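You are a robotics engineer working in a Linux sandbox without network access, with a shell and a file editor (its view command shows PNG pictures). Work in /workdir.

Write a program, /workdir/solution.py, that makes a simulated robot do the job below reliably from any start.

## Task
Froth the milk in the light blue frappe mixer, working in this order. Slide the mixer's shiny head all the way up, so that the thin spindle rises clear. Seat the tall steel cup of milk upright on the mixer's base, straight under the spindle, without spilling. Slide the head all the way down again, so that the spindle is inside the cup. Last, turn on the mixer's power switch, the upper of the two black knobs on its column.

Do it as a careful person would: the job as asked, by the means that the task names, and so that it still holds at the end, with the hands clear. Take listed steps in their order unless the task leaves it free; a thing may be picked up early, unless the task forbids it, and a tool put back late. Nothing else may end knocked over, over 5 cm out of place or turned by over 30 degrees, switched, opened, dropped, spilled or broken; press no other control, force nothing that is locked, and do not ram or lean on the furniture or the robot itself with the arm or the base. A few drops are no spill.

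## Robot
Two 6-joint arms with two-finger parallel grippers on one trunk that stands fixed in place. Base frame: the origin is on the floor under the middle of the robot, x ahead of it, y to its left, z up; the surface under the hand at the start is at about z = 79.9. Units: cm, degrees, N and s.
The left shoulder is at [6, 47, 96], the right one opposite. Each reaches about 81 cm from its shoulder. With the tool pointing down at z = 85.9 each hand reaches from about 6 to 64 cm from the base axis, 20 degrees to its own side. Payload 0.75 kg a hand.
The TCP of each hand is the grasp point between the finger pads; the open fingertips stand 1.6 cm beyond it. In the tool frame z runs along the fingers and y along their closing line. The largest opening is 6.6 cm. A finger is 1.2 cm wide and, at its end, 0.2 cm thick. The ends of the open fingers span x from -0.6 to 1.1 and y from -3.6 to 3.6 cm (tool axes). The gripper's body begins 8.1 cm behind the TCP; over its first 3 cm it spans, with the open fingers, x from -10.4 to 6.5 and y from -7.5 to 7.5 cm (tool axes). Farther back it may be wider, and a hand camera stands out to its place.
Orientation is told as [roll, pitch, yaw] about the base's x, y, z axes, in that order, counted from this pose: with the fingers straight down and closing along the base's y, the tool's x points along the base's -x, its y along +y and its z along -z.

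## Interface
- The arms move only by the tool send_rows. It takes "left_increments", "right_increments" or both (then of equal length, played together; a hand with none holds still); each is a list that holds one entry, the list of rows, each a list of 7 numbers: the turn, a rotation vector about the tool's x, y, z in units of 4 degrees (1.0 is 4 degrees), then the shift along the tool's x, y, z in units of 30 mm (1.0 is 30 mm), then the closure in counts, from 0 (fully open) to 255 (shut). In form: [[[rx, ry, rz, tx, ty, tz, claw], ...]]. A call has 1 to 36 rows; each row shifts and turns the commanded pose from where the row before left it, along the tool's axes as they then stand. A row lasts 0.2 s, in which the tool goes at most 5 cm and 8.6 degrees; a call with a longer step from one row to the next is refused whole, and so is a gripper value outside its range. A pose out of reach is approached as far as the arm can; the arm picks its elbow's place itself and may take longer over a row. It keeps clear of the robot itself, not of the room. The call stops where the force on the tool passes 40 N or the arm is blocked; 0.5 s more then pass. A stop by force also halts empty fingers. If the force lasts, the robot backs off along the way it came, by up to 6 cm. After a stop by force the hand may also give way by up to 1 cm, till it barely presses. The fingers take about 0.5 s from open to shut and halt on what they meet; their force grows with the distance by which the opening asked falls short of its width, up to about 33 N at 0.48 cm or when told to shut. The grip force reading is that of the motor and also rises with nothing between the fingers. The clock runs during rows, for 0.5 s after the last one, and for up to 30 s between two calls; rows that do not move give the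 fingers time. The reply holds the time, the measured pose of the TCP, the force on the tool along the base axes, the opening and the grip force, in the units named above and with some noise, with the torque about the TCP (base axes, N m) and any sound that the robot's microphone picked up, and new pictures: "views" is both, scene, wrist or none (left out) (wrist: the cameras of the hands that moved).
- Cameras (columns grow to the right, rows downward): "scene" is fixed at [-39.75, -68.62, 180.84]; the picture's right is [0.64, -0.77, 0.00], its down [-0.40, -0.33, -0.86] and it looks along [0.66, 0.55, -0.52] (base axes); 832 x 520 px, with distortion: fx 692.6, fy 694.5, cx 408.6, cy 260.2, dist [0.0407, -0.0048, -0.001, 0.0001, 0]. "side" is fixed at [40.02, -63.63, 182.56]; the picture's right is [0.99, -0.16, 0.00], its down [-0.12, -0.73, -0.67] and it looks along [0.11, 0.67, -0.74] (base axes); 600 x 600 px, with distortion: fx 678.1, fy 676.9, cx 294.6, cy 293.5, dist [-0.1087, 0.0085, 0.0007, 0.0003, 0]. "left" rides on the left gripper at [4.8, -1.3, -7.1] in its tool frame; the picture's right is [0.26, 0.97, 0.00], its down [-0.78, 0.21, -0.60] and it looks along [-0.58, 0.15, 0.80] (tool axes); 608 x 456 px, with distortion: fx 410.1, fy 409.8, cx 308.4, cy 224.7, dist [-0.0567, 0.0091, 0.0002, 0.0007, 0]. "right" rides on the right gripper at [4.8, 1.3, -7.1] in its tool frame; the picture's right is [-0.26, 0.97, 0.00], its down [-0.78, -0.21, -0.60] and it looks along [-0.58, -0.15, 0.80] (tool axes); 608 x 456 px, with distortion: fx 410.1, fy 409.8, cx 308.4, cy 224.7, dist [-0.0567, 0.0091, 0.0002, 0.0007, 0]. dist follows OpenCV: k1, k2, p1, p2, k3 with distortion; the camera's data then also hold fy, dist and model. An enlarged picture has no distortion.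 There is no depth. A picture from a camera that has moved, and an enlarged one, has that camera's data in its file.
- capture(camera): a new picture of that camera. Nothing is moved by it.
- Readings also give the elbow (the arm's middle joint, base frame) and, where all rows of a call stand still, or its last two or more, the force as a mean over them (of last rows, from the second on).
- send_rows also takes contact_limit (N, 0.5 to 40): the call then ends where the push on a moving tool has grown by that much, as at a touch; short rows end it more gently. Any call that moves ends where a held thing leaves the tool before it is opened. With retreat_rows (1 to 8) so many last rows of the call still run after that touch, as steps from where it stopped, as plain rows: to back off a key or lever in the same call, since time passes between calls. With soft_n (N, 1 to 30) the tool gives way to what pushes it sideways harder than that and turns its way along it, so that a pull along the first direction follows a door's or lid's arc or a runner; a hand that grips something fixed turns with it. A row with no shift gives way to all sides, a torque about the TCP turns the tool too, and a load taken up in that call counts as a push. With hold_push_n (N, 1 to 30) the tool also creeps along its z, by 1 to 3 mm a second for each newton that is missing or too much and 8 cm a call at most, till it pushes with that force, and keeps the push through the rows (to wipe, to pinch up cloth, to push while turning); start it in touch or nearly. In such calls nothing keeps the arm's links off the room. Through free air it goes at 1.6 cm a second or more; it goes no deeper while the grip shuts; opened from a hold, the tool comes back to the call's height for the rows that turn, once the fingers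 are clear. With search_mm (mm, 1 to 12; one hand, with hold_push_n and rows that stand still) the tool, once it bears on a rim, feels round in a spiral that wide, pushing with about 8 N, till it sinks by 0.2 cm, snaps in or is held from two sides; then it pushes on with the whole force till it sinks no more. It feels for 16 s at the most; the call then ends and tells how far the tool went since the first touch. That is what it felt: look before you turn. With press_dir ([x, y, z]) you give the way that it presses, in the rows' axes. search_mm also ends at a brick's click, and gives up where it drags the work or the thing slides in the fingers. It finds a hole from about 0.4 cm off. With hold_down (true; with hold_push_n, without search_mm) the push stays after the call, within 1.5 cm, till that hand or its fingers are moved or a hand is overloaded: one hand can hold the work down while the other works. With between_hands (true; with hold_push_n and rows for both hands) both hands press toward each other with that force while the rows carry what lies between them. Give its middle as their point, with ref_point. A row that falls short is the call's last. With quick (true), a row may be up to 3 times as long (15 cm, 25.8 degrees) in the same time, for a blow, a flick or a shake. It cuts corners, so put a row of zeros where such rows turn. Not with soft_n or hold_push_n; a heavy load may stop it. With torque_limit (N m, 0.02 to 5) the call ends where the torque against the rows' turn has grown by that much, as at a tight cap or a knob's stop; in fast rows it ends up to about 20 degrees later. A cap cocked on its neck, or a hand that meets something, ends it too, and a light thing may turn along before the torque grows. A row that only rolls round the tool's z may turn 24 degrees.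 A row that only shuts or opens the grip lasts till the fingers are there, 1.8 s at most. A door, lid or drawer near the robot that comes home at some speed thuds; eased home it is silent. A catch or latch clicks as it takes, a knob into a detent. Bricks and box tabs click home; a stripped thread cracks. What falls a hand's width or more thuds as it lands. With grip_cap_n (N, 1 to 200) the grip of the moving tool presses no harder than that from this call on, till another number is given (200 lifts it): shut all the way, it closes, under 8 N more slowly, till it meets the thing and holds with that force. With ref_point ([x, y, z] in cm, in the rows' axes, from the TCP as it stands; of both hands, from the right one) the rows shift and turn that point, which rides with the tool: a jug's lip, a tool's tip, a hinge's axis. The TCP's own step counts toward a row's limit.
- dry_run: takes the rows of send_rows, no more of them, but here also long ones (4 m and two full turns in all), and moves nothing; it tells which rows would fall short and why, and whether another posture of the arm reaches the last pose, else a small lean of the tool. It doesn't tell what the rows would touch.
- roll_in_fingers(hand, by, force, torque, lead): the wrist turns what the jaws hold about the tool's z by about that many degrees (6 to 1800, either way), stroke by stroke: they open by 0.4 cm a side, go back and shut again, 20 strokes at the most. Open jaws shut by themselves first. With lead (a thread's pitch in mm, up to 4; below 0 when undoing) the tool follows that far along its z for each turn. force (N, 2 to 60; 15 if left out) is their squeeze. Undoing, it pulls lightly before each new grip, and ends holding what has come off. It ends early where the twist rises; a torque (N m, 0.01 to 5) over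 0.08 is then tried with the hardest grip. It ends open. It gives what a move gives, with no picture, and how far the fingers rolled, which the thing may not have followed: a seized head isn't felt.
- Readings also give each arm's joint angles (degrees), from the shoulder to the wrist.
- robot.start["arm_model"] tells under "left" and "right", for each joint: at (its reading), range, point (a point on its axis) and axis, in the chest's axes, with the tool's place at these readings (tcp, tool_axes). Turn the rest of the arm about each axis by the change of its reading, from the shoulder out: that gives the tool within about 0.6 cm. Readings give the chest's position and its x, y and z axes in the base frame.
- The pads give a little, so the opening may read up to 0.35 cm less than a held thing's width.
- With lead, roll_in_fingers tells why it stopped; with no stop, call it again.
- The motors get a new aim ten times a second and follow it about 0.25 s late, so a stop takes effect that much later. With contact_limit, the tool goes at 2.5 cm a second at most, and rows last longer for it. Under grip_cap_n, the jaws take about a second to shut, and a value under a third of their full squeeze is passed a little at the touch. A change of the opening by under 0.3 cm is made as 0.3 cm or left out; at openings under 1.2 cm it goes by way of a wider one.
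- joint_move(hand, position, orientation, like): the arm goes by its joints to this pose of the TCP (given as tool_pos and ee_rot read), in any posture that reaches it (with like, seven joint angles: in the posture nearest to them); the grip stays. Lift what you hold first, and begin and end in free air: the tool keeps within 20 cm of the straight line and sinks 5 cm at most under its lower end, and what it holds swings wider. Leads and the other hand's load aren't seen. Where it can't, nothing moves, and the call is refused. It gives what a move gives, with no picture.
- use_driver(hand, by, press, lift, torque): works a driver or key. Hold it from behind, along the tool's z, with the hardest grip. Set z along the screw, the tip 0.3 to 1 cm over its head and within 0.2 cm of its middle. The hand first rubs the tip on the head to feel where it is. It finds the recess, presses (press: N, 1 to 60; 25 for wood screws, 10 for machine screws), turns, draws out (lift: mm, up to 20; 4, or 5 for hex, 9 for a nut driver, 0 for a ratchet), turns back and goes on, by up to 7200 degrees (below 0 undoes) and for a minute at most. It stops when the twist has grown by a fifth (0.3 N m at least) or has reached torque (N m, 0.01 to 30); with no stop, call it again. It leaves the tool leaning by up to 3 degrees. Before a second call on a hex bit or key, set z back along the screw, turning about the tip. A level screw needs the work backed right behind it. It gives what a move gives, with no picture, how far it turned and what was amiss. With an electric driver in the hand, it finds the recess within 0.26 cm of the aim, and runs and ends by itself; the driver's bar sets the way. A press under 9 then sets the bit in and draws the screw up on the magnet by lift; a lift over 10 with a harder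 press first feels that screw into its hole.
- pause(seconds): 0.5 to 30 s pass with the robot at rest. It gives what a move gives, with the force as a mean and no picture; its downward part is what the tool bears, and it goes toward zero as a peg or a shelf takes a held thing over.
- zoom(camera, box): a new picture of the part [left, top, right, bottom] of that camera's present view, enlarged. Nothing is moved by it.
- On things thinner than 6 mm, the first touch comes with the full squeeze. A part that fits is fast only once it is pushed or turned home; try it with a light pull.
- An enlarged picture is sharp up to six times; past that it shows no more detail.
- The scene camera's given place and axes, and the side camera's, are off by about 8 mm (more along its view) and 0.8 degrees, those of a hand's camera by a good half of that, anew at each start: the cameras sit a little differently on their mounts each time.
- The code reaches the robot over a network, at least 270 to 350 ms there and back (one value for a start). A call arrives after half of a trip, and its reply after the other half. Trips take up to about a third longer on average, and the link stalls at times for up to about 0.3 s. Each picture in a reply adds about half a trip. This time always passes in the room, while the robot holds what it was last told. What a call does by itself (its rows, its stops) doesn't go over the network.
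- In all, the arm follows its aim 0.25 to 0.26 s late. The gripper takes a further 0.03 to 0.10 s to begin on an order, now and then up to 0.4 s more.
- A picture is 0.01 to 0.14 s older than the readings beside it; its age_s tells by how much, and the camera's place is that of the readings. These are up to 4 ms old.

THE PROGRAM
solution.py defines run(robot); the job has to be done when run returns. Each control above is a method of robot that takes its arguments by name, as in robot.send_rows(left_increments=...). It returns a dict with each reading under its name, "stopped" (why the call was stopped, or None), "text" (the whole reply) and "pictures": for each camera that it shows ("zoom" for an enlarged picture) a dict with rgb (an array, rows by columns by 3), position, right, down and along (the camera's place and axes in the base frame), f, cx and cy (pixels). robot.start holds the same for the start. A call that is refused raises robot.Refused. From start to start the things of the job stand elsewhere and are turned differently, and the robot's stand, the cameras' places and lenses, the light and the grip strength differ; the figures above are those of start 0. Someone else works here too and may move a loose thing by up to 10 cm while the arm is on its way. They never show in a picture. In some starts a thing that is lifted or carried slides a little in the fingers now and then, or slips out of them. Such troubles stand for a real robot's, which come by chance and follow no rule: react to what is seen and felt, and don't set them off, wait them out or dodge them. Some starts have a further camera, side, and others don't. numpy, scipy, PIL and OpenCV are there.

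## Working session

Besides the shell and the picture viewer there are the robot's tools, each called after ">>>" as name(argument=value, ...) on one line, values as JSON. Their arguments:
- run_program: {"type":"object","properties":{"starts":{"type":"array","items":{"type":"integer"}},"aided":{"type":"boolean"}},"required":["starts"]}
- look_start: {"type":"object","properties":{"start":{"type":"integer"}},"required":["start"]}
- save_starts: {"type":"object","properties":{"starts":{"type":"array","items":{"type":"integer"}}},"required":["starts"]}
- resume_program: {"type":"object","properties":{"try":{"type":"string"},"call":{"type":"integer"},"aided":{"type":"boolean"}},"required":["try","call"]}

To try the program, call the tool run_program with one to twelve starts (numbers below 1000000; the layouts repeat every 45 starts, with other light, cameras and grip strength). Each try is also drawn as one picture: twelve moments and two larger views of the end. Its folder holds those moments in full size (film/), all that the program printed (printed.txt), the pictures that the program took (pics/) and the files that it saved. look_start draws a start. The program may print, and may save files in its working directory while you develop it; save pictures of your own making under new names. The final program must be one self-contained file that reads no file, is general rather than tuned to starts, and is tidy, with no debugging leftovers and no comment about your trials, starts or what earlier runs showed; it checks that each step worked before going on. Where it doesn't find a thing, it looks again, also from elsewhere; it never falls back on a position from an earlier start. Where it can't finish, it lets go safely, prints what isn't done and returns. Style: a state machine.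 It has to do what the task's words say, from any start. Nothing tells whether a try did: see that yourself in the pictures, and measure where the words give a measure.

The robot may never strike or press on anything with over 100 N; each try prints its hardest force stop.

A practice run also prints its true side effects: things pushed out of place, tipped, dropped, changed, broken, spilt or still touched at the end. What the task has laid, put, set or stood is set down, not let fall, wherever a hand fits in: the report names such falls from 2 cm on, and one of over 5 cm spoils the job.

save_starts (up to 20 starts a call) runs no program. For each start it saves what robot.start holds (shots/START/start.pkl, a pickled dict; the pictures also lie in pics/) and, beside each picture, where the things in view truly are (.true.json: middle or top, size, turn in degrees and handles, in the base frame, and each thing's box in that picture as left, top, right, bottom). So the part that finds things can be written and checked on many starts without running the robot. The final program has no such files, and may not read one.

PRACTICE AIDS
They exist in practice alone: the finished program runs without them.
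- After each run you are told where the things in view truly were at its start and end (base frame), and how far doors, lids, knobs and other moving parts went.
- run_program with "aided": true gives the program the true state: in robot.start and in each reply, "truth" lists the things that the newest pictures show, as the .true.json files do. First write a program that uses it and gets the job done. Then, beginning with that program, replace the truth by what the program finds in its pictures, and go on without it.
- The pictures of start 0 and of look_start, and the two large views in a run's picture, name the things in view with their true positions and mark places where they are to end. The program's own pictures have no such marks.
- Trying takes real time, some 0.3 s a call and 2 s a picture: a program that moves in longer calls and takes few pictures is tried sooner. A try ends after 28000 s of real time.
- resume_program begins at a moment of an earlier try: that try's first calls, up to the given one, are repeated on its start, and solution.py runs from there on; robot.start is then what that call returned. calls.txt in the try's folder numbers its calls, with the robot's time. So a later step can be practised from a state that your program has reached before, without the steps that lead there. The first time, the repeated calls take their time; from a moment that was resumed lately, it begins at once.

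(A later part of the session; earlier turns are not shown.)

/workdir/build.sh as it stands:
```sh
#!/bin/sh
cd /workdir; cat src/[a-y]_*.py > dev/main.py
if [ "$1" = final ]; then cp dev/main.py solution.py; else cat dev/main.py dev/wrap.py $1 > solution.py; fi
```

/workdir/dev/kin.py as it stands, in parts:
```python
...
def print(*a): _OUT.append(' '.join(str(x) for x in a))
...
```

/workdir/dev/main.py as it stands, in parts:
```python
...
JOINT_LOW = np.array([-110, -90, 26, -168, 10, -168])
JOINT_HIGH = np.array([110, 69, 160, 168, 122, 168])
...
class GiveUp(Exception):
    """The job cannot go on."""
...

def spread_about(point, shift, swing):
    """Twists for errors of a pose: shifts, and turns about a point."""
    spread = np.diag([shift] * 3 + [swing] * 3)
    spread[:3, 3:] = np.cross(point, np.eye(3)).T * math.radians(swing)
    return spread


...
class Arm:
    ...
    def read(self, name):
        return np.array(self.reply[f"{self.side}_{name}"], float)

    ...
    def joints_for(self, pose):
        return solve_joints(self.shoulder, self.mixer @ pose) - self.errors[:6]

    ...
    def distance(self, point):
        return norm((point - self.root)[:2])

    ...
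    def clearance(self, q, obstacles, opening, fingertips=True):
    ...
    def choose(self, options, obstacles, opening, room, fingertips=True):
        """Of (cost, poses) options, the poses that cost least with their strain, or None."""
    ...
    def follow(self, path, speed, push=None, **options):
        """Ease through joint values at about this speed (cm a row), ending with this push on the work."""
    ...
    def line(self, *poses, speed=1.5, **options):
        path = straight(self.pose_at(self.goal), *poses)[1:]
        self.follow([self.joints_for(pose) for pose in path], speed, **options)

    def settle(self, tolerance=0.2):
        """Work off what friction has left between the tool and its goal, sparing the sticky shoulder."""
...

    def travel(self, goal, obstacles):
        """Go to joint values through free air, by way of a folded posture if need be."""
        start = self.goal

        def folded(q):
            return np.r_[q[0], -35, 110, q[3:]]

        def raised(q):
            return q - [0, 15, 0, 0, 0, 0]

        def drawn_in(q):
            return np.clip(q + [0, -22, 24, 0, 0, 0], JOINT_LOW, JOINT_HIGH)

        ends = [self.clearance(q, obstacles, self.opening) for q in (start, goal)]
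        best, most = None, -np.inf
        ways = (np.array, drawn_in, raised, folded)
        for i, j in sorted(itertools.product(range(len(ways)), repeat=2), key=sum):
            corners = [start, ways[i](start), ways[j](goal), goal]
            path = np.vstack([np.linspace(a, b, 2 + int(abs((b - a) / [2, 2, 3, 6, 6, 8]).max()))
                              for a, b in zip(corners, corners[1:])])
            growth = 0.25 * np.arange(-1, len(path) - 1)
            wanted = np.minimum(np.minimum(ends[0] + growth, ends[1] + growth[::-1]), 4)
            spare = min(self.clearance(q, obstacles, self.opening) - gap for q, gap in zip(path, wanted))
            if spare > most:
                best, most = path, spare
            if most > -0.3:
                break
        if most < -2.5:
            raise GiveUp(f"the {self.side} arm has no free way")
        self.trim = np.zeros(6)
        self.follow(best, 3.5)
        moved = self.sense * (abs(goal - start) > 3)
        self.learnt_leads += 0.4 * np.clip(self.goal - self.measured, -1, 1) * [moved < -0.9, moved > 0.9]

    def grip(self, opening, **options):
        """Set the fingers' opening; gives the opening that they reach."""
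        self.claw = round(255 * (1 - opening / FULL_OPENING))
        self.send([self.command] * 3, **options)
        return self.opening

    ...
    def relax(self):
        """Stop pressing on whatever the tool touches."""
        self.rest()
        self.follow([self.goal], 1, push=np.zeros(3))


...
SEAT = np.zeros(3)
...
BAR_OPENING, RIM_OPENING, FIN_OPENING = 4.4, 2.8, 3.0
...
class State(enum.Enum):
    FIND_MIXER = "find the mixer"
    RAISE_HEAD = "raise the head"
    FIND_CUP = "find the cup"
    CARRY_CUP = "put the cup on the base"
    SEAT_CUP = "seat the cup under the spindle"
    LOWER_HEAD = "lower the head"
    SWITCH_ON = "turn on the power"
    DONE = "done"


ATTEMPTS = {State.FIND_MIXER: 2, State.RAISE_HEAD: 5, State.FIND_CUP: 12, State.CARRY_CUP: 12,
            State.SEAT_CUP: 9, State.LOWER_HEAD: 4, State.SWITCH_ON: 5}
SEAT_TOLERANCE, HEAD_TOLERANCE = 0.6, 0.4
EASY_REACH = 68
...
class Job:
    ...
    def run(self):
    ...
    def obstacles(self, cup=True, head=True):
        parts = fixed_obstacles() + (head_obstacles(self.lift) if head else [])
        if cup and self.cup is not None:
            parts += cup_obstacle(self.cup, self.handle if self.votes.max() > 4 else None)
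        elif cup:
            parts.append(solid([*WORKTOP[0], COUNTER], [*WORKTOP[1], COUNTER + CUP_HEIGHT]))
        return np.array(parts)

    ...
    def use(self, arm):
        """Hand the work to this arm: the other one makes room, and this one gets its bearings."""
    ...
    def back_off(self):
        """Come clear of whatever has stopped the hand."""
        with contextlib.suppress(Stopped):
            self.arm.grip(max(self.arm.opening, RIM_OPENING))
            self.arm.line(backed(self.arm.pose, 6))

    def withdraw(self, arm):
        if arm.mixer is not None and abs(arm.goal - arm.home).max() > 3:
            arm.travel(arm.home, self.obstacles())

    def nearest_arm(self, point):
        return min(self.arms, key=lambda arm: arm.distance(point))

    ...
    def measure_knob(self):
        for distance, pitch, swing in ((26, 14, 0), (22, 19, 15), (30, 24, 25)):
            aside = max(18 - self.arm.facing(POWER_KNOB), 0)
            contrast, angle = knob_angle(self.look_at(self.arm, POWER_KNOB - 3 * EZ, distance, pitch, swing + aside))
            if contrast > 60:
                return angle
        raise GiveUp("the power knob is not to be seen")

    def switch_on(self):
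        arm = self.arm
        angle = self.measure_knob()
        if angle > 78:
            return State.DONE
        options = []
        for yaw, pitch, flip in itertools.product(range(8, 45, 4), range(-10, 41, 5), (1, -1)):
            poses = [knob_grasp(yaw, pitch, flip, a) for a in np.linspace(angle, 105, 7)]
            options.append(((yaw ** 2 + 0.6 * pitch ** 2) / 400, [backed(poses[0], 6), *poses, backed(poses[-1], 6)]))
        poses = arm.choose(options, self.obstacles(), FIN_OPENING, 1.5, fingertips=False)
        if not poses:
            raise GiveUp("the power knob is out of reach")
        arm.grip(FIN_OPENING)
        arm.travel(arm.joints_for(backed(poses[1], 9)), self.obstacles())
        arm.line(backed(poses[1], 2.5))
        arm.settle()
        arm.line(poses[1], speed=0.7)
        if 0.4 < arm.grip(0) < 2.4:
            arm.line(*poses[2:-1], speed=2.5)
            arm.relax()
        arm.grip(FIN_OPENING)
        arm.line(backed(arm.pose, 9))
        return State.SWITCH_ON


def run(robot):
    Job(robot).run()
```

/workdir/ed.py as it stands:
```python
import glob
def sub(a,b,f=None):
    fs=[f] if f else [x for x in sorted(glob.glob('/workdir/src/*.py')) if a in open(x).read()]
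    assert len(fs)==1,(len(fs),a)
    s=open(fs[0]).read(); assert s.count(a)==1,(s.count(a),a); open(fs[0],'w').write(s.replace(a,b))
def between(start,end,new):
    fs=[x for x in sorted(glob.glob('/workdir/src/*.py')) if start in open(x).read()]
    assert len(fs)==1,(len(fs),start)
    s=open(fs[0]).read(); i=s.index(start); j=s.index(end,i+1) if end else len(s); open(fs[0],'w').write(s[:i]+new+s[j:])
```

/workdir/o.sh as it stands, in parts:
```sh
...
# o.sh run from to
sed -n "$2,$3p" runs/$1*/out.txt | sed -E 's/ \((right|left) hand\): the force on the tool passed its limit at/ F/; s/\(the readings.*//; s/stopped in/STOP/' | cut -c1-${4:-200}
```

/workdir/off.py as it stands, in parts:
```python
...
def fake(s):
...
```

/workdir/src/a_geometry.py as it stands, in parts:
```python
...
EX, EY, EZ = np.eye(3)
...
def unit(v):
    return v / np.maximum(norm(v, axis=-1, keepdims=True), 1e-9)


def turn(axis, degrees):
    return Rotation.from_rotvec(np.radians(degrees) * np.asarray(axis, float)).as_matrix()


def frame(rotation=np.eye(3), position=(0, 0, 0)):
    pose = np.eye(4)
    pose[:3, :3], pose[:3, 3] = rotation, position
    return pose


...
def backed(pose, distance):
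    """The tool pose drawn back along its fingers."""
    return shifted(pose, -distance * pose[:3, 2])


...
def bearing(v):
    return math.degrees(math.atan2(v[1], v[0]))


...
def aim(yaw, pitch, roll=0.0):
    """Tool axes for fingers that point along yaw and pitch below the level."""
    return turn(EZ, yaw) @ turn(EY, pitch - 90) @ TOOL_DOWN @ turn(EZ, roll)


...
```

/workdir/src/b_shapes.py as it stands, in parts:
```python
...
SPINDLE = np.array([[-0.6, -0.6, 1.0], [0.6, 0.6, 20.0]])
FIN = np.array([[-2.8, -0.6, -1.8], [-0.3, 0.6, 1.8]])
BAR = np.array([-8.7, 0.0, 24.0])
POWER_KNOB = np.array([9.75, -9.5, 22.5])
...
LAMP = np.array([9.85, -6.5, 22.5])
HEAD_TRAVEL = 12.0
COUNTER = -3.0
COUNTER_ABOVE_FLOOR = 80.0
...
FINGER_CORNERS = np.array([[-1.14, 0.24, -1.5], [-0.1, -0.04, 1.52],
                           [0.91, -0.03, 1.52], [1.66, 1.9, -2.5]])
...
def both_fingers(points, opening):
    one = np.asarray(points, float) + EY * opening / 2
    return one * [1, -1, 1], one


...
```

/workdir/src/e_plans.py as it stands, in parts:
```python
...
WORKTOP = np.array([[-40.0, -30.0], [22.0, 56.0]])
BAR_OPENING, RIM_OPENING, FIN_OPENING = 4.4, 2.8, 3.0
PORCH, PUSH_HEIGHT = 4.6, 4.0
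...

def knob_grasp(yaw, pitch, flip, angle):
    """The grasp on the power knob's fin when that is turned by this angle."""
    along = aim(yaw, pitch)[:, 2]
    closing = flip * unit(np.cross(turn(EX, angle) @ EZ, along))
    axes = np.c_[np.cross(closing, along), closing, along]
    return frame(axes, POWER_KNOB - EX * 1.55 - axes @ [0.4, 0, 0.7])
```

```bash
cd /workdir && cat > e1.py <<'E'
from ed import *
between("    def travel(self, goal, obstacles):", "        self.trim = np.zeros(6)\n        self.follow(best", '''    def travel(self, goal, obstacles):
        """Go to joint values through free air."""
        start = self.goal
        ends = [self.clearance(q, obstacles, self.opening) for q in (start, goal)]
        best, most = None, -np.inf
        for path in detours(start, goal):
            growth = 0.25 * np.arange(-1, len(path) - 1)
            wanted = np.minimum(np.minimum(ends[0] + growth, ends[1] + growth[::-1]), 4)
            spare = min(self.clearance(q, obstacles, self.opening) - gap for q, gap in zip(path, wanted))
            if spare > most + 0.2:
                best, most = path, spare
            if most > -0.3:
                break
        if most < -2.5:
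            raise GiveUp(f"the {self.side} arm has no free way")
''')
sub('''def spread_about(''','''def detours(start, goal):
    """Paths between two postures: the direct one, then ever wider ones with the arm drawn in."""
    dice, ends = np.random.default_rng(0), np.array([start, goal])
    folding = ([0, -35, 110, 0, 0, 0] - ends) * [0, 1, 1, 0, 0, 0]
    for width in np.minimum(np.arange(150) / 15, 1):
        vias = ends + width * (dice.random((2, 1)) * folding + dice.normal(size=(2, 6)) * [6, 6, 6, 4, 8, 8])
        corners = [start, *np.clip(vias, JOINT_LOW, JOINT_HIGH), goal]
        yield np.vstack([np.linspace(a, b, 2 + int(abs((b - a) / [2, 2, 3, 6, 6, 8]).max()))[1:]
                         for a, b in zip(corners, corners[1:])])


def spread_about(''')
between("def knob_grasp(", None, '''def knob_grasp(yaw, pitch, flip, angle):
    """The grasp on the power knob's fin, turned by this angle, with the fingertips at its disc."""
    along = aim(yaw, pitch)[:, 2]
    closing = flip * unit(np.cross(turn(EX, angle) @ EZ, along))
    axes = np.c_[np.cross(closing, along), closing, along]
    lead = (np.vstack(both_fingers(FINGER_CORNERS[1:3], 2.0)) @ axes[0]).max()
    return frame(axes, np.r_[KNOB_DISC - lead, (POWER_KNOB - axes @ [0.4, 0, 1.1])[1:]])


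''')
sub("FIN = np.array([[-2.8, -0.6, -1.8], [-0.3, 0.6, 1.8]])","FIN = np.array([[-2.4, -0.6, -1.8], [-0.3, 0.6, 1.8]])")
sub("HEAD_TRAVEL = 12.0\n","KNOB_DISC = 8.85\nHEAD_TRAVEL = 12.0\n")
sub("4.4, 2.8, 3.0","4.4, 2.8, 2.6")
sub('''        arm.line(poses[1], speed=0.7)
        if 0.4 < arm.grip(0) < 2.4:
            arm.line(*poses[2:-1], speed=2.5)
            arm.relax()''','''        with contextlib.suppress(Stopped):
            arm.line(poses[1], speed=0.5)
        if 0.4 < arm.grip(0) < 2.2:
            with contextlib.suppress(Stopped):
                arm.line(*poses[2:-1], speed=2.5)
            arm.relax()''')
E
python3 e1.py && ./build.sh && tail -c 300 src/e_plans.py
```

```text
:, 2]
    closing = flip * unit(np.cross(turn(EX, angle) @ EZ, along))
    axes = np.c_[np.cross(closing, along), closing, along]
    lead = (np.vstack(both_fingers(FINGER_CORNERS[1:3], 2.0)) @ axes[0]).max()
    return frame(axes, np.r_[KNOB_DISC - lead, (POWER_KNOB - axes @ [0.4, 0, 1.1])[1:]])
```

>>> run_program(starts=[6,18,5], aided=true)

```text
start 6: the program ran to its end; ended at 286 s after 131 calls; force stops 3, the hardest at 40 N; side effects: none; picture: runs/019_start6/film.png
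truly, at the start (base frame, cm): mixer head middle [62.2, 0.1, 106.5], slid to 12.0 (shut 0.0, open 12.0); tall mixer cup middle [48.0, 18.0, 85.4], turned -95.0 degrees; mixer cup stand top [61.2, 0.1, 82.6], turned -87.0 degrees; power switch of the frappe mixer middle [70.5, -9.0, 105.1], turned to 0.0 degrees (shut 0.0, open 90.0); juicer cover middle [47.3, 55.2, 117.1], turned to 0.0 degrees (shut 0.0, open 95.0); sparkling water key middle [52.6, -43.4, 114.1], slid to -0.0 (shut 0.0, open 0.4); power switch of the orange juicer middle [47.2, 41.5, 131.6], turned to 90.0 degrees (shut 0.0, open 90.0); juicer start key middle [47.4, 52.5, 131.6], slid to -0.0 (shut 0.0, open 0.4); still water key middle [52.2, -33.4, 114.1], slid to -0.0 (shut 0.0, open 0.4); right squeezing drum middle [57.6, 48.9, 118.6], turned to -0.0 degrees (shut 0.0, open 360.0); left squeezing drum middle [57.0, 62.9, 118.6], turned to -0.0 degrees (shut 0.0, open 360.0); power switch of the cream whipper middle [55.3, -73.8, 99.6], turned to 90.0 degrees (shut 0.0, open 90.0); peel drawer middle [53.2, 65.8, 88.1], slid to 0.0 (shut 0.0, open 11.0)
truly, at the end (base frame, cm): mixer head middle [62.2, 0.1, 106.5], slid to 12.0 (shut 0.0, open 12.0); tall mixer cup middle [62.5, 1.4, 88.4], turned -123.0 degrees; mixer cup stand top [61.2, 0.1, 82.6], turned -87.0 degrees; power switch of the frappe mixer middle [70.5, -9.0, 105.1], turned to 81.2 degrees (shut 0.0, open 90.0); juicer cover middle [47.3, 55.2, 117.1], turned to 0.0 degrees (shut 0.0, open 95.0); sparkling water key middle [52.6, -43.4, 114.1], slid to -0.0 (shut 0.0, open 0.4); power switch of the orange juicer middle [47.2, 41.5, 131.6], turned to 90.0 degrees (shut 0.0, open 90.0); juicer start key middle [47.4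, 52.5, 131.6], slid to -0.0 (shut 0.0, open 0.4); still water key middle [52.2, -33.4, 114.1], slid to -0.0 (shut 0.0, open 0.4); right squeezing drum middle [57.6, 48.9, 118.6], turned to -0.0 degrees (shut 0.0, open 360.0); left squeezing drum middle [57.0, 62.9, 118.6], turned to -0.0 degrees (shut 0.0, open 360.0); power switch of the cream whipper middle [55.3, -73.8, 99.6], turned to 90.0 degrees (shut 0.0, open 90.0); peel drawer middle [53.2, 65.8, 88.1], slid to 0.0 (shut 0.0, open 11.0)
truly, parts that move: mixer head slides from 0 (shut) to 120 (open) mm: 120 at the start, -0 to 120 on the way, 120 at the end; power switch of the frappe mixer turns from 0 (shut) to 90 (open) degrees: 0 at the start, 0 to 81.4 on the way, 81.2 at the end; juicer cover turns from 0 (shut) to 95 (open) degrees: 0 at the start, 0 to 0 on the way, 0 at the end; sparkling water key slides from 0 (shut) to 4 (open) mm: -0 at the start, -0 to -0 on the way, -0 at the end; power switch of the orange juicer turns from 0 (shut) to 90 (open) degrees: 90 at the start, 90 to 90 on the way, 90 at the end; juicer start key slides from 0 (shut) to 4 (open) mm: -0 at the start, -0 to -0 on the way, -0 at the end; still water key slides from 0 (shut) to 4 (open) mm: -0 at the start, -0 to -0 on the way, -0 at the end; right squeezing drum turns from 0 (shut) to 360 (open) degrees: -0 at the start, -0 to -0 on the way, -0 at the end
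Done: the cup is seated, the head is down and the power is on.
[1, 1, 1, 1, 2, 1, 3, 0] stops 3

start 18: the program ran to its end; ended at 216 s after 95 calls; force stops 0; side effects: none; picture: runs/019_start18/film.png
truly, at the start (base frame, cm): mixer head middle [67.5, 35.8, 106.3], slid to 12.0 (shut 0.0, open 12.0); tall mixer cup middle [68.6, 52.6, 85.1], turned 135.0 degrees; mixer cup stand top [66.5, 35.7, 82.4], turned -83.0 degrees; power switch of the frappe mixer middle [76.5, 27.3, 104.9], turned to 0.0 degrees (shut 0.0, open 90.0); power switch of the orange juicer middle [49.3, 75.9, 131.4], turned to 90.0 degrees (shut 0.0, open 90.0); cream key middle [68.5, -51.2, 107.9], slid to -0.0 (shut 0.0, open 0.4); power switch of the cream whipper middle [66.3, -38.4, 99.4], turned to 90.0 degrees (shut 0.0, open 90.0); ham and cheese sandwich middle [47.7, -67.3, 80.9]
truly, at the end (base frame, cm): mixer head middle [67.5, 35.8, 106.3], slid to 12.0 (shut 0.0, open 12.0); tall mixer cup middle [67.2, 34.3, 88.1], turned 109.0 degrees; mixer cup stand top [66.5, 35.7, 82.4], turned -83.0 degrees; power switch of the frappe mixer middle [76.5, 27.3, 104.9], turned to 90.0 degrees (shut 0.0, open 90.0); power switch of the orange juicer middle [49.3, 75.9, 131.4], turned to 90.0 degrees (shut 0.0, open 90.0); cream key middle [68.5, -51.2, 107.9], slid to -0.0 (shut 0.0, open 0.4); power switch of the cream whipper middle [66.3, -38.4, 99.4], turned to 90.0 degrees (shut 0.0, open 90.0); ham and cheese sandwich middle [47.7, -67.3, 80.9]
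truly, parts that move: mixer head slides from 0 (shut) to 120 (open) mm: 120 at the start, -0 to 120 on the way, 120 at the end; power switch of the frappe mixer turns from 0 (shut) to 90 (open) degrees: 0 at the start, 0 to 90 on the way, 90 at the end; power switch of the orange juicer turns from 0 (shut) to 90 (open) degrees: 90 at the start, 90 to 90 on the way, 90 at the end; cream key slides from 0 (shut) to 4 (open) mm: -0 at the start, -0 to -0 on the way, -0 at the end; power switch of the cream whipper turns from 0 (shut) to 90 (open) degrees: 90 at the start, 90 to 90 on the way, 90 at the end; mixer spindle turns from 0 (shut) to 360 (open) degrees: 0 at the start, 0 to 20817.7 on the way, 20817.7 at the end; still water key slides from 0 (shut) to 4 (open) mm: -0 at the start, -0 to -0 on the way, -0 at the end; sparkling water key slides from 0 (shut) to 4 (open) mm: -0 at the start, -0 to -0 on the way, -0 at the end
Done: the cup is seated, the head is down and the power is on.
[1, 1, 1, 1, 2, 1, 2, 0] stops 0

start 5: the program ran to its end; ended at 322 s after 139 calls; force stops 2, the hardest at 40 N; side effects: none; picture: runs/019_start5/film.png
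truly, at the start (base frame, cm): mixer head middle [63.1, -3.0, 107.6], slid to 12.0 (shut 0.0, open 12.0); tall mixer cup middle [72.3, 14.6, 86.5], turned 142.0 degrees; mixer cup stand top [62.1, -2.9, 83.8], turned -93.0 degrees; power switch of the frappe mixer middle [70.4, -12.9, 106.2], turned to 0.0 degrees (shut 0.0, open 90.0); sparkling water key middle [49.3, -45.3, 115.2], slid to -0.0 (shut 0.0, open 0.4); still water key middle [49.8, -35.3, 115.2], slid to -0.0 (shut 0.0, open 0.4); juicer cover middle [53.7, 53.4, 118.2], turned to 0.0 degrees (shut 0.0, open 95.0); power switch of the orange juicer middle [52.2, 39.7, 132.8], turned to 90.0 degrees (shut 0.0, open 90.0); juicer start key middle [53.5, 50.6, 132.8], slid to -0.0 (shut 0.0, open 0.4); right squeezing drum middle [63.3, 46.1, 119.8], turned to -0.0 degrees (shut 0.0, open 360.0); left squeezing drum middle [64.0, 60.1, 119.8], turned to -0.0 degrees (shut 0.0, open 360.0); power switch of the cream whipper middle [48.9, -75.8, 100.8], turned to 90.0 degrees (shut 0.0, open 90.0); peel drawer middle [60.6, 63.3, 89.2], slid to 0.0 (shut 0.0, open 11.0)
truly, at the end (base frame, cm): mixer head middle [63.1, -3.0, 107.6], slid to 12.0 (shut 0.0, open 12.0); tall mixer cup middle [63.3, -4.0, 89.5], turned 136.0 degrees; mixer cup stand top [62.1, -2.9, 83.8], turned -93.0 degrees; power switch of the frappe mixer middle [70.4, -12.9, 106.2], turned to 89.8 degrees (shut 0.0, open 90.0); sparkling water key middle [49.3, -45.3, 115.2], slid to -0.0 (shut 0.0, open 0.4); still water key middle [49.8, -35.3, 115.2], slid to -0.0 (shut 0.0, open 0.4); juicer cover middle [53.7, 53.4, 118.2], turned to 0.0 degrees (shut 0.0, open 95.0); power switch of the orange juicer middle [52.2, 39.7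, 132.8], turned to 90.0 degrees (shut 0.0, open 90.0); juicer start key middle [53.5, 50.6, 132.8], slid to -0.0 (shut 0.0, open 0.4); right squeezing drum middle [63.3, 46.1, 119.8], turned to -0.0 degrees (shut 0.0, open 360.0); left squeezing drum middle [64.0, 60.1, 119.8], turned to -0.0 degrees (shut 0.0, open 360.0); power switch of the cream whipper middle [48.9, -75.8, 100.8], turned to 90.0 degrees (shut 0.0, open 90.0); peel drawer middle [60.6, 63.3, 89.2], slid to 0.0 (shut 0.0, open 11.0)
truly, parts that move: mixer head slides from 0 (shut) to 120 (open) mm: 120 at the start, -0 to 120 on the way, 120 at the end; power switch of the frappe mixer turns from 0 (shut) to 90 (open) degrees: 0 at the start, 0 to 90 on the way, 89.8 at the end; sparkling water key slides from 0 (shut) to 4 (open) mm: -0 at the start, -0 to -0 on the way, -0 at the end; still water key slides from 0 (shut) to 4 (open) mm: -0 at the start, -0 to -0 on the way, -0 at the end; juicer cover turns from 0 (shut) to 95 (open) degrees: 0 at the start, 0 to 0 on the way, 0 at the end; power switch of the orange juicer turns from 0 (shut) to 90 (open) degrees: 90 at the start, 90 to 90 on the way, 90 at the end; juicer start key slides from 0 (shut) to 4 (open) mm: -0 at the start, -0 to -0 on the way, -0 at the end; right squeezing drum turns from 0 (shut) to 360 (open) degrees: -0 at the start, -0 to -0 on the way, -0 at the end
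Done: the cup is seated, the head is down and the power is on.
[1, 1, 1, 2, 2, 1, 3, 0] stops 2
```

```bash
cd /workdir && for s in 6 5 18; do echo "--- $s"; f=runs/019_start$s/out.txt; sed -n '/== LOWER_HEAD -> SW/,$p' $f | sed -E 's/ \((right|left) hand\): the force on the tool passed its limit at/ F/; s/\(the readings.*//; s/stopped in/STOP/; s/C\[.*H-?[0-9.]+//' | grep -v "look_at\|^look" | cut -c1-170; done
```

```text
--- 6
== LOWER_HEAD -> SWITCH_ON
knob 172 0
224.2 r grip<switch_on [-11.1 -11.6 25.7] e [-0.2 -0. 1.2] F [-14 -13 -6] w 2.6 q [42 19 70 -18 57 32]  K0.0
226.4 r travel<switch_on [-0.5 -12.7 28.1] e [-0. -0.1 1. ] F [-16 -10 -3] w 2.6 q [34 25 69 -27 26 32]  K0.0
228.8 r line<switch_on [5.1 -10.5 25.1] e [0. 0. 0.7] F [-23 -16 -6] w 2.6 q [33 40 49 -21 30 26]  K0.0
230.4 r settle<switch_on [5. -10.6 24.1] e [-0.1 -0. -0.3] F [-11 -7 -2] w 2.6 q [33 40 50 -20 30 25]  K0.0
232.0 r settle<switch_on [5. -10.6 24.3] e [-0. -0. -0.1] F [-18 -12 -3] w 2.6 q [33 40 50 -21 29 25]  K0.0
235.2 r line<switch_on [7.2 -9.8 23.9] e [0. -0. 0.5] F [-30 -19 -6] w 2.6 q [33 48 37 -17 34 21]  K-0.0
236.9 r grip<switch_on [7.2 -9.9 23.8] e [0. -0.1 0.5] F [-22 -12 0] w 1.47 q [33 48 37 -17 34 21]  K0.1
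239.4 r line<switch_on [7.4 -10.1 23.8] e [0. 0. 0.] F [-15 -10 0] w 1.13 q [32 48 36 -16 35 48]  K21.5 STOP row 9 F 40 N 
241.0 r relax<switch_on [7.4 -10.1 23.9] e [-0. 0. 0.] F [-8 -5 -1] w 1.13 q [32 48 35 -16 36 47]  K21.2
243.4 r grip<switch_on [7.4 -10.1 23.9] e [-0. -0. 0.] F [8 4 3] w 2.62 q [32 48 36 -17 35 48]  K21.5
246.4 r line<switch_on [-0.3 -13.1 28.3] e [0. -0.2 0.6] F [19 13 3] w 2.62 q [34 25 69 -27 26 58]  K21.5
== SWITCH_ON -> SWITCH_ON
knob 161 20
253.8 r grip<switch_on [-11. -11.8 24.9] e [-0. -0.2 0.4] F [-4 -6 -3] w 2.6 q [43 19 71 -20 56 33]  K21.5
256.2 r travel<switch_on [-0.4 -12.6 28. ] e [-0. 0.1 0.9] F [-15 -10 -3] w 2.6 q [34 25 69 -29 25 54]  K21.5
258.6 r line<switch_on [5.1 -10.7 24.9] e [-0.1 0. 0.6] F [-23 -16 -6] w 2.6 q [33 40 49 -21 30 47]  K21.5
260.2 r settle<switch_on [5.2 -10.7 24.4] e [0. -0. 0.1] F [3 2 7] w 2.6 q [33 40 50 -20 28 46]  K21.5
263.4 r line<switch_on [7.3 -10. 23.4] e [-0. -0.1 0.1] F [-26 -17 -6] w 2.6 q [32 48 38 -17 33 42]  K21.5
265.0 r grip<switch_on [7.3 -9.9 23.4] e [-0. -0. 0.1] F [-22 -13 0] w 1.24 q [32 48 38 -17 33 43]  K21.3
269.0 r line<switch_on [7.3 -10. 23.2] e [0. 0. 0.] F [-4 -2 0] w 1.47 q [32 47 41 -18 30 106]  K81.4 STOP row 17 F 40 N 
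270.6 r relax<switch_on [7.3 -10. 23.2] e [0. 0. -0.] F [-7 -3 -2] w 1.45 q [32 47 41 -17 30 105]  K81.1
272.2 r grip<switch_on [7.2 -10. 23.1] e [-0.1 -0. -0.1] F [-14 -9 -7] w 2.51 q [32 47 41 -17 31 106]  K81.1
275.2 r line<switch_on [-0.6 -12.6 26.7] e [-0.1 0.4 -0.1] F [21 18 0] w 2.55 q [34 25 72 -29 23 118]  K81.2
== SWITCH_ON -> SWITCH_ON
knob 152 82
== SWITCH_ON -> DONE
286.2 r travel<withdraw [-33.4 -45.9 33.7] e [-0.2 -0.1 0.2] F [-8 2 -12] w 6.55 q [-1 -20 91 1 109 -1]  K81.2
--- 5
== LOWER_HEAD -> SWITCH_ON
knob 174 2
258.5 r grip<switch_on [-10.5 -12.6 25.1] e [0.1 -0.2 0.4] F [-15 -13 -10] w 2.6 q [40 16 72 -18 58 32]  K0.0
260.8 r travel<switch_on [-0.3 -12.8 27.6] e [0.1 -0.2 0.5] F [-7 -4 2] w 2.6 q [34 21 72 -36 29 44]  K0.0
263.4 r line<switch_on [4.9 -10.7 24.2] e [-0.2 -0.1 -0.1] F [-22 -14 -6] w 2.6 q [32 35 57 -29 30 37]  K0.0
265.1 r settle<switch_on [5.1 -10.6 24.5] e [0. 0. 0.1] F [-3 0 2] w 2.6 q [32 35 57 -29 29 37]  K0.0
268.4 r line<switch_on [7.1 -9.9 23.5] e [0. 0. 0.] F [3 3 4] w 2.63 q [31 41 47 -25 32 32]  K-0.0 STOP row 10 F 40 N 
270.1 r grip<switch_on [7.1 -9.9 23.5] e [0. -0.1 -0. ] F [7 6 3] w 1.43 q [31 41 48 -25 32 33]  K0.1
272.3 r line<switch_on [7.2 -10.1 23.5] e [0. 0. 0.] F [1 2 2] w 1.2 q [31 41 46 -24 33 52]  K15.8 STOP row 7 F 40 N 
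274.0 r relax<switch_on [7.2 -10.1 23.5] e [-0. 0. -0.] F [21 17 6] w 1.2 q [31 41 47 -24 33 52]  K15.5
276.5 r grip<switch_on [7.2 -10.1 23.5] e [0. -0. -0.] F [12 8 5] w 2.59 q [31 41 47 -24 33 52]  K15.8
279.4 r line<switch_on [-0.5 -12.9 28.4] e [-0. -0. 1.1] F [20 13 4] w 2.59 q [33 21 73 -35 28 62]  K15.8
== SWITCH_ON -> SWITCH_ON
knob 185 16
286.6 r grip<switch_on [-10.8 -12.8 25.6] e [-0.2 -0.4 0.9] F [4 4 4] w 2.59 q [41 15 74 -19 57 31]  K15.8
289.1 r travel<switch_on [-0.5 -13. 28.1] e [-0.1 -0.3 1. ] F [-13 -9 -2] w 2.59 q [33 21 73 -35 27 57]  K15.8
291.5 r line<switch_on [5. -10.7 25. ] e [-0.1 -0. 0.6] F [-23 -13 -5] w 2.59 q [32 35 56 -28 30 50]  K15.8
293.2 r settle<switch_on [5.1 -10.7 24.3] e [-0.1 -0.1 -0.1] F [4 5 7] w 2.59 q [31 35 57 -28 29 51]  K15.8
296.1 r line<switch_on [7.3 -10. 23.5] e [-0. -0.1 0.2] F [-27 -17 -6] w 2.6 q [31 41 47 -24 32 47]  K15.8
297.9 r grip<switch_on [7.3 -10. 23.5] e [-0. -0.1 0.1] F [-8 -2 4] w 1.29 q [31 41 47 -24 32 47]  K15.8
303.4 r line<switch_on [7.1 -10.2 23. ] e [-0. 0. 0.2] F [34 21 3] w 1.85 q [31 40 51 -27 29 140]  K90.0
305.1 r relax<switch_on [7.1 -10.2 23. ] e [0. 0. 0.] F [1 2 1] w 1.78 q [31 40 51 -27 29 138]  K90.0
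306.7 r grip<switch_on [6.9 -10. 22.8] e [-0.1 0.1 -0.2] F [16 13 4] w 2.54 q [31 40 51 -27 29 139]  K89.8
309.6 r line<switch_on [-1.1 -12.3 26.3] e [-0.3 0.6 -0.2] F [25 19 0] w 2.57 q [34 20 77 -40 24 151]  K89.8
== SWITCH_ON -> SWITCH_ON
knob 154 90
== SWITCH_ON -> DONE
321.7 r travel<withdraw [-29.6 -46.1 32.9] e [0.2 -0.2 0.8] F [-9 -1 -11] w 6.58 q [-1 -20 90 0 108 -1]  K89.8
--- 18
== LOWER_HEAD -> SWITCH_ON
knob 164 2
179.7 l grip<switch_on [-10.3 -15. 23.9] e [0.1 0.1 -0. ] F [-19 15 -9] w 2.59 q [-37 29 56 31 69 -58]  K0.0
184.9 l travel<switch_on [-1.5 -12.1 21.9] e [0.1 0.2 -0.1] F [-17 13 1] w 2.59 q [-36 42 70 106 63 -118]  K0.0
187.4 l line<switch_on [4.8 -10.3 22.5] e [0.2 0.2 -0.1] F [-24 14 0] w 2.59 q [-31 50 54 105 56 -111]  K0.0
189.0 l settle<switch_on [4.7 -10.6 22.6] e [0. -0.1 0. ] F [-9 7 3] w 2.59 q [-31 50 54 105 56 -111]  K0.0
191.6 l line<switch_on [7. -9.9 22.7] e [-0.1 -0.1 -0.1] F [-27 14 1] w 2.59 q [-29 54 46 103 53 -107]  K0.0
193.2 l grip<switch_on [7.1 -9.8 22.7] e [-0. 0.1 -0.1] F [-29 13 0] w 1.32 q [-29 54 46 102 53 -107]  K2.3
198.9 l line<switch_on [7.3 -10.2 22.4] e [-0. -0. 0.1] F [2 -5 3] w 1.32 q [-29 56 43 101 53 -6]  K90.0
200.5 l relax<switch_on [7.3 -10.2 22.4] e [-0. 0. 0.] F [-23 10 -3] w 1.29 q [-29 56 43 100 53 -6]  K90.0
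202.2 l grip<switch_on [7.3 -10.2 22.6] e [-0. 0. 0.2] F [-21 11 0] w 2.59 q [-29 56 43 101 53 -5]  K90.0
205.0 l line<switch_on [-1.3 -12.9 21.7] e [0.1 -0.1 -0.1] F [21 -15 -4] w 2.59 q [-37 44 67 105 63 -17]  K90.0
== SWITCH_ON -> SWITCH_ON
knob 162 90
== SWITCH_ON -> DONE
216.0 l travel<withdraw [-34.9 15.8 33.2] e [-0. 0.1 -0.2] F [-10 -1 -12] w 6.58 q [0 -20 91 0 108 0]  K90.0
```

View /workdir/runs/019_start6/film.png

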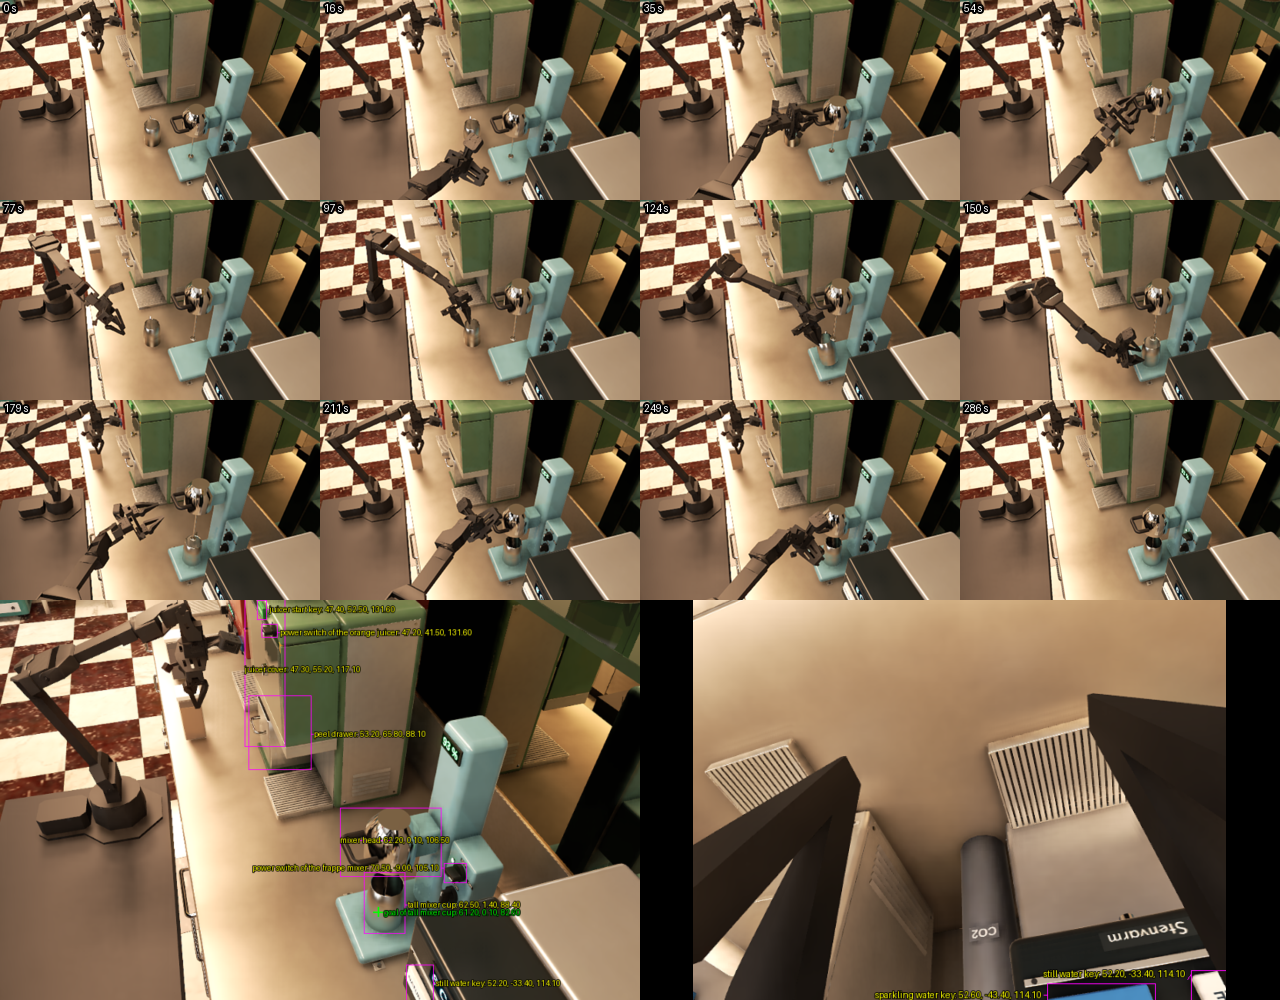

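```bash
cd /workdir && python3 -c "
import cv2,numpy as np
ims=[cv2.imread(f'runs/019_start{s}/film.png')[600:,:640] for s in (18,5)]
cv2.imwrite('v/a.jpg',np.hstack(ims))"; python3 -c "
import pickle
for s in (6,18,5):
  L=pickle.load(open(f'runs/019_start{s}/log.pkl','rb'))
  for e in L:
    if 'r' in e:
      for l in e['r']['text'].split('\n'):
        if any(w in l for w in ('sound','heard','click','thud','micro')): print(s,e['r']['t'],e['tag'],l[:200])
  print([k for k in L[-1]['r']])
"; grep -n "stopped" runs/019_start6/out.txt | cut -c1-200
```

```text
['stopped', 'text', 't', 'left_tool_pos', 'left_ee_rot', 'left_contact_force', 'left_ft_torque', 'left_grip_width', 'left_grip_force', 'left_joint angles', 'left_elbow', 'right_tool_pos', 'right_ee_rot', 'right_contact_force', 'right_ft_torque', 'right_grip_width', 'right_grip_force', 'right_joint angles', 'right_elbow', "right joints allow a turn about the tool's z of", 'chest position', 'chest axes', 'stops so far', 'truth']
18 198.9 line<switch_on heard: click
['stopped', 'text', 't', 'left_tool_pos', 'left_ee_rot', 'left_contact_force', 'left_ft_torque', 'left_grip_width', 'left_grip_force', 'left_joint angles', 'left_elbow', 'right_tool_pos', 'right_ee_rot', 'right_contact_force', 'right_ft_torque', 'right_grip_width', 'right_grip_force', 'right_joint angles', 'right_elbow', "left joints allow a turn about the tool's z of", 'chest position', 'chest axes', 'truth']
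5 303.4 line<switch_on heard: click
['stopped', 'text', 't', 'left_tool_pos', 'left_ee_rot', 'left_contact_force', 'left_ft_torque', 'left_grip_width', 'left_grip_force', 'left_joint angles', 'left_elbow', 'right_tool_pos', 'right_ee_rot', 'right_contact_force', 'right_ft_torque', 'right_grip_width', 'right_grip_force', 'right_joint angles', 'right_elbow', "right joints allow a turn about the tool's z of", 'chest position', 'chest axes', 'stops so far', 'truth']
105:207.3 r pull_bar<slide_head [-8.9 -0. 24.5] e [0. 0. 0.] F [7 7 1] w 1.36 q [46 32 55 -10 46 -51] C[0.4 -0.1 0.1] t0 h54 H0.0 K0.0 stopped in row 9 (right hand): the force on the tool passed its l
124:239.4 r line<switch_on [7.4 -10.1 23.8] e [0. 0. 0.] F [-15 -10 0] w 1.13 q [32 48 36 -16 35 48] C[0.4 -0.1 0.1] t0 h54 H0.0 K21.5 stopped in row 9 (right hand): the force on the tool passed its l
139:269.0 r line<switch_on [7.3 -10. 23.2] e [0. 0. 0.] F [-4 -2 0] w 1.47 q [32 47 41 -18 30 106] C[0.4 -0.1 0.1] t0 h54 H0.0 K81.4 stopped in row 17 (right hand): the force on the tool passed its li
```

View /workdir/v/a.jpg

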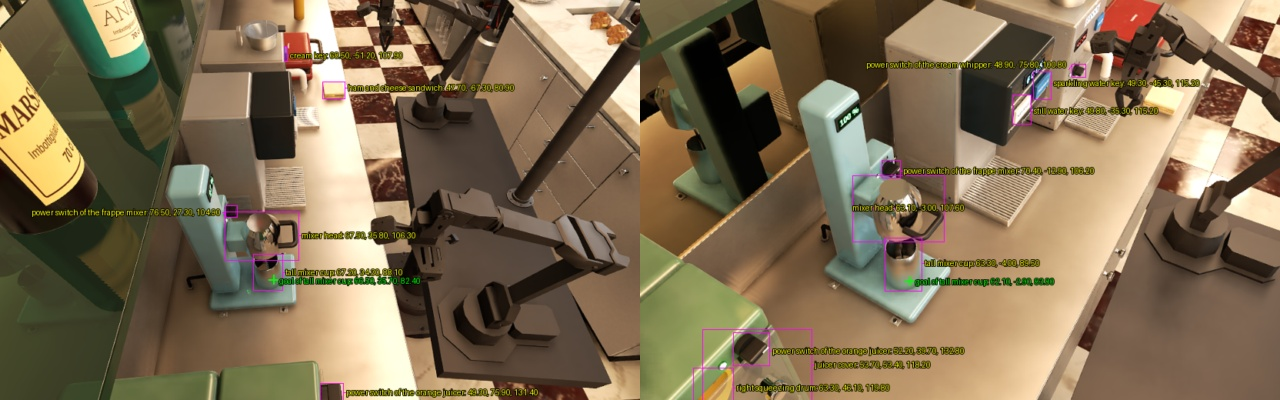

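```bash
cd /workdir && cat > e2.py <<'E'
from ed import *
between("def knob_grasp(", None, '''def knob_options(angle):
    """Options for the hand's poses: before the power knob, rolling its fin to the stop, and drawn back."""
    tips = np.vstack(both_fingers(FINGER_CORNERS[1:3], 1.8))
    for yaw, pitch, flip in itertools.product(range(8, 45, 4), range(-10, 41, 5), (1, -1)):
        along, rolls = aim(yaw, pitch)[:, 2], []
        for turned in np.linspace(angle, KNOB_TRAVEL + 15, 5):
            closing = flip * unit(np.cross(turn(EX, turned) @ EZ, along))
            rolls.append(np.c_[np.cross(closing, along), closing, along])
        lead = max((tips @ axes[0]).max() for axes in rolls)
        poses = [frame(axes, np.r_[KNOB_DISC - lead, (POWER_KNOB - 1.1 * along)[1:]]) for axes in rolls]
        yield (yaw ** 2 + 0.6 * pitch ** 2) / 400, [backed(poses[0], 8), *poses, backed(poses[-1], 8)]


''')
sub("HEAD_TRAVEL = 12.0\n","HEAD_TRAVEL, KNOB_TRAVEL = 12.0, 90.0\n")
between("    def switch_on(self):", "def run(robot)", '''    def switch_on(self):
        """Roll the power knob's fin clockwise till it is seen at its stop."""
        self.use(self.nearest_arm(POWER_KNOB))
        arm, angle = self.arm, self.measure_knob()
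        if angle > KNOB_TRAVEL - KNOB_TOLERANCE:
            return State.FROTH
        poses = arm.choose(knob_options(angle), self.obstacles(), FIN_OPENING, 1.5, fingertips=False)
        if not poses:
            raise GiveUp("the power knob is out of reach")
        arm.grip(FIN_OPENING)
        arm.travel(arm.joints_for(poses[0]), self.obstacles())
        arm.line(backed(poses[1], 2.5))
        arm.settle()
        with contextlib.suppress(Stopped):
            arm.line(poses[1], speed=0.5)
        arm.relax()
        if 0.4 < arm.grip(0) < 2.2:
            with contextlib.suppress(Stopped):
                arm.follow([arm.goal + arm.joints_for(poses[-2]) - arm.joints_for(poses[1])], 2.5)
            arm.relax()
        arm.grip(FIN_OPENING)
        arm.line(backed(arm.pose, 9))
        return State.SWITCH_ON

    def froth(self):
        """Take the hand away and give the mixer its time."""
        self.withdraw(self.arm)
        self.robot.pause(seconds=FROTH_TIME)
        return State.DONE


''')
sub('''    DONE = "done"''','''    FROTH = "let the milk froth"
    DONE = "done"''')
sub("State.SWITCH_ON: 5}","State.SWITCH_ON: 7, State.FROTH: 3}")
sub("SEAT_TOLERANCE, HEAD_TOLERANCE = 0.6, 0.4","SEAT_TOLERANCE, HEAD_TOLERANCE, KNOB_TOLERANCE = 0.6, 0.4, 5\nFROTH_TIME = 15")
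E
python3 e2.py && ./build.sh && cat > off3.py <<'E'
from off import *
for s in range(45):
    j=fake(s); j.cup=SEAT.copy(); a=j.arm
    p=a.choose(knob_options(0), j.obstacles(), FIN_OPENING, 1.5, fingertips=False)
    if not p: print(s,'none'); continue
    z=p[1][:3,2]
    print(s,a.side[0],int(a.distance(POWER_KNOB)),'y',round(bearing(z)),'p',round(np.degrees(np.arcsin(-z[2]))),'q2',round(a.joints_for(p[1])[2]),'c %.1f'%min(a.clearance(a.joints_for(x),j.obstacles(),2.6,False) for x in p),end=' | ')
E
python3 off3.py
cat > sm.py <<'E'
import sys,re,glob
for d in sorted(glob.glob(f'runs/{sys.argv[1]}*')):
    L=open(d+'/out.txt').read().split('\n')
    C=[m for l in L for m in re.findall(r'C\[([^\]]*)\] t(\d+)',l)]
    H=[float(m) for l in L for m in re.findall(r' H(-?[\d.]+)',l)]
    K=[float(m) for l in L for m in re.findall(r' K(-?[\d.]+)',l)]
    st=[l.split()[2] for l in L if 'stopped' in l or 'blocked' in l]
    W=[re.search(r' w ([\d.]+)',l).group(1) for l in L if 'grip<carry' in l and float(re.search(r' w ([\d.]+)',l).group(1))<2]
    sc=[float(l.split()[1]) for l in L if l.startswith('cups')]
    lf=[' '.join(l.split()[1:]) for l in L if l.startswith('lift')]
    kn=[' '.join(l.split()[1:]) for l in L if l.startswith('knob')]
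    last=[l for l in L if l.startswith('cups')]
    print(d[9:],'cup',C[-1][0] if C else '','seen',last[-1][10:] if last else '','tilt',max([int(c[1]) for c in C] or [0]),'H',max(H or [0]),'K',K[-1:] ,'w',W,'minsc',min(sc or [0]),lf,kn,st)
E
python3 sm.py 019
```

```text
0 r 75 y 28 p -10 q2 66 c 1.2 | 1 r 78 y 24 p -10 q2 53 c 0.3 | 2 r 76 y 28 p -10 q2 60 c 1.2 | 3 r 72 y 20 p 25 q2 58 c 0.8 | 4 r 74 y 20 p 25 q2 49 c 0.8 | 5 r 73 y 20 p 25 q2 51 c 0.8 | 6 r 75 y 20 p 25 q2 44 c 0.8 | 7 r 71 y 20 p 25 q2 63 c 0.8 | 8 r 76 y 24 p -10 q2 60 c 0.3 | 9 r 78 y 28 p -10 q2 53 c 1.2 | 10 r 77 y 28 p -10 q2 54 c 1.2 | 11 r 70 y 20 p 25 q2 65 c 0.8 | 12 r 76 y 28 p -5 q2 63 c 1.1 | 13 r 76 y 28 p -10 q2 56 c 1.2 | 14 r 74 y 20 p 25 q2 47 c 0.8 | 15 r 74 y 20 p 25 q2 48 c 0.8 | 16 r 74 y 20 p 25 q2 49 c 0.8 | 17 r 74 y 20 p 25 q2 50 c 0.8 | 18 l 73 y 16 p -5 q2 45 c 0.6 | 19 r 73 y 20 p 25 q2 52 c 0.8 | 20 r 79 y 28 p -10 q2 44 c 1.2 | 21 r 75 y 20 p 25 q2 44 c 0.8 | 22 r 76 y 24 p -10 q2 60 c 0.3 | 23 r 72 y 20 p 25 q2 57 c 0.8 | 24 r 75 y 20 p 25 q2 49 c 0.8 | 25 r 74 y 28 p 0 q2 69 c 1.1 | 26 r 77 y 28 p -10 q2 52 c 1.2 | 27 r 76 y 20 p 25 q2 34 c 0.8 | 28 r 72 y 20 p 25 q2 60 c 0.8 | 29 r 73 y 20 p 25 q2 53 c 0.8 | 30 r 77 y 28 p -5 q2 57 c 1.1 | 31 r 80 y 28 p -10 q2 33 c 1.2 | 32 r 71 y 28 p 5 q2 78 c 1.1 | 33 l 73 y 16 p -5 q2 49 c 0.6 | 34 r 74 y 28 p 0 q2 69 c 1.1 | 35 r 71 y 20 p 25 q2 64 c 0.8 | 36 r 77 y 24 p -10 q2 57 c 0.3 | 37 r 73 y 20 p 25 q2 54 c 0.8 | 38 r 77 y 28 p -5 q2 58 c 1.1 | 39 r 72 y 20 p 25 q2 62 c 0.8 | 40 r 72 y 20 p 25 q2 58 c 0.8 | 41 r 80 y 28 p -10 q2 36 c 1.2 | 42 r 77 y 28 p 0 q2 59 c 1.1 | 43 r 72 y 20 p 25 q2 62 c 0.8 | 44 r 76 y 20 p 25 q2 41 c 0.8 | start18 cup 0.2 0.1 -0.1 seen [-0.19 0.55 0. ] tilt 6 H 12.0 K [90.0] w ['0.53'] minsc 0.68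 ['0.43 12.05', '0.40 -0.10'] ['164 2', '162 90'] []
start5 cup 0. 0. -0. seen [-0.09 0. 0. ] tilt 7 H 12.0 K [89.8] w ['0.36', '0.59'] minsc 0.68 ['0.64 12.00', '0.60 -0.05'] ['174 2', '185 16', '154 90'] ['line<switch_on', 'line<switch_on']
start6 cup 0.4 -0.1 0.1 seen [0.23 -0.02 0. ] tilt 19 H 12.0 K [81.2] w ['0.53'] minsc 0.59 ['0.56 12.10', '0.51 0.05'] ['172 0', '161 20', '152 82'] ['pull_bar<slide_head', 'line<switch_on', 'line<switch_on']
```

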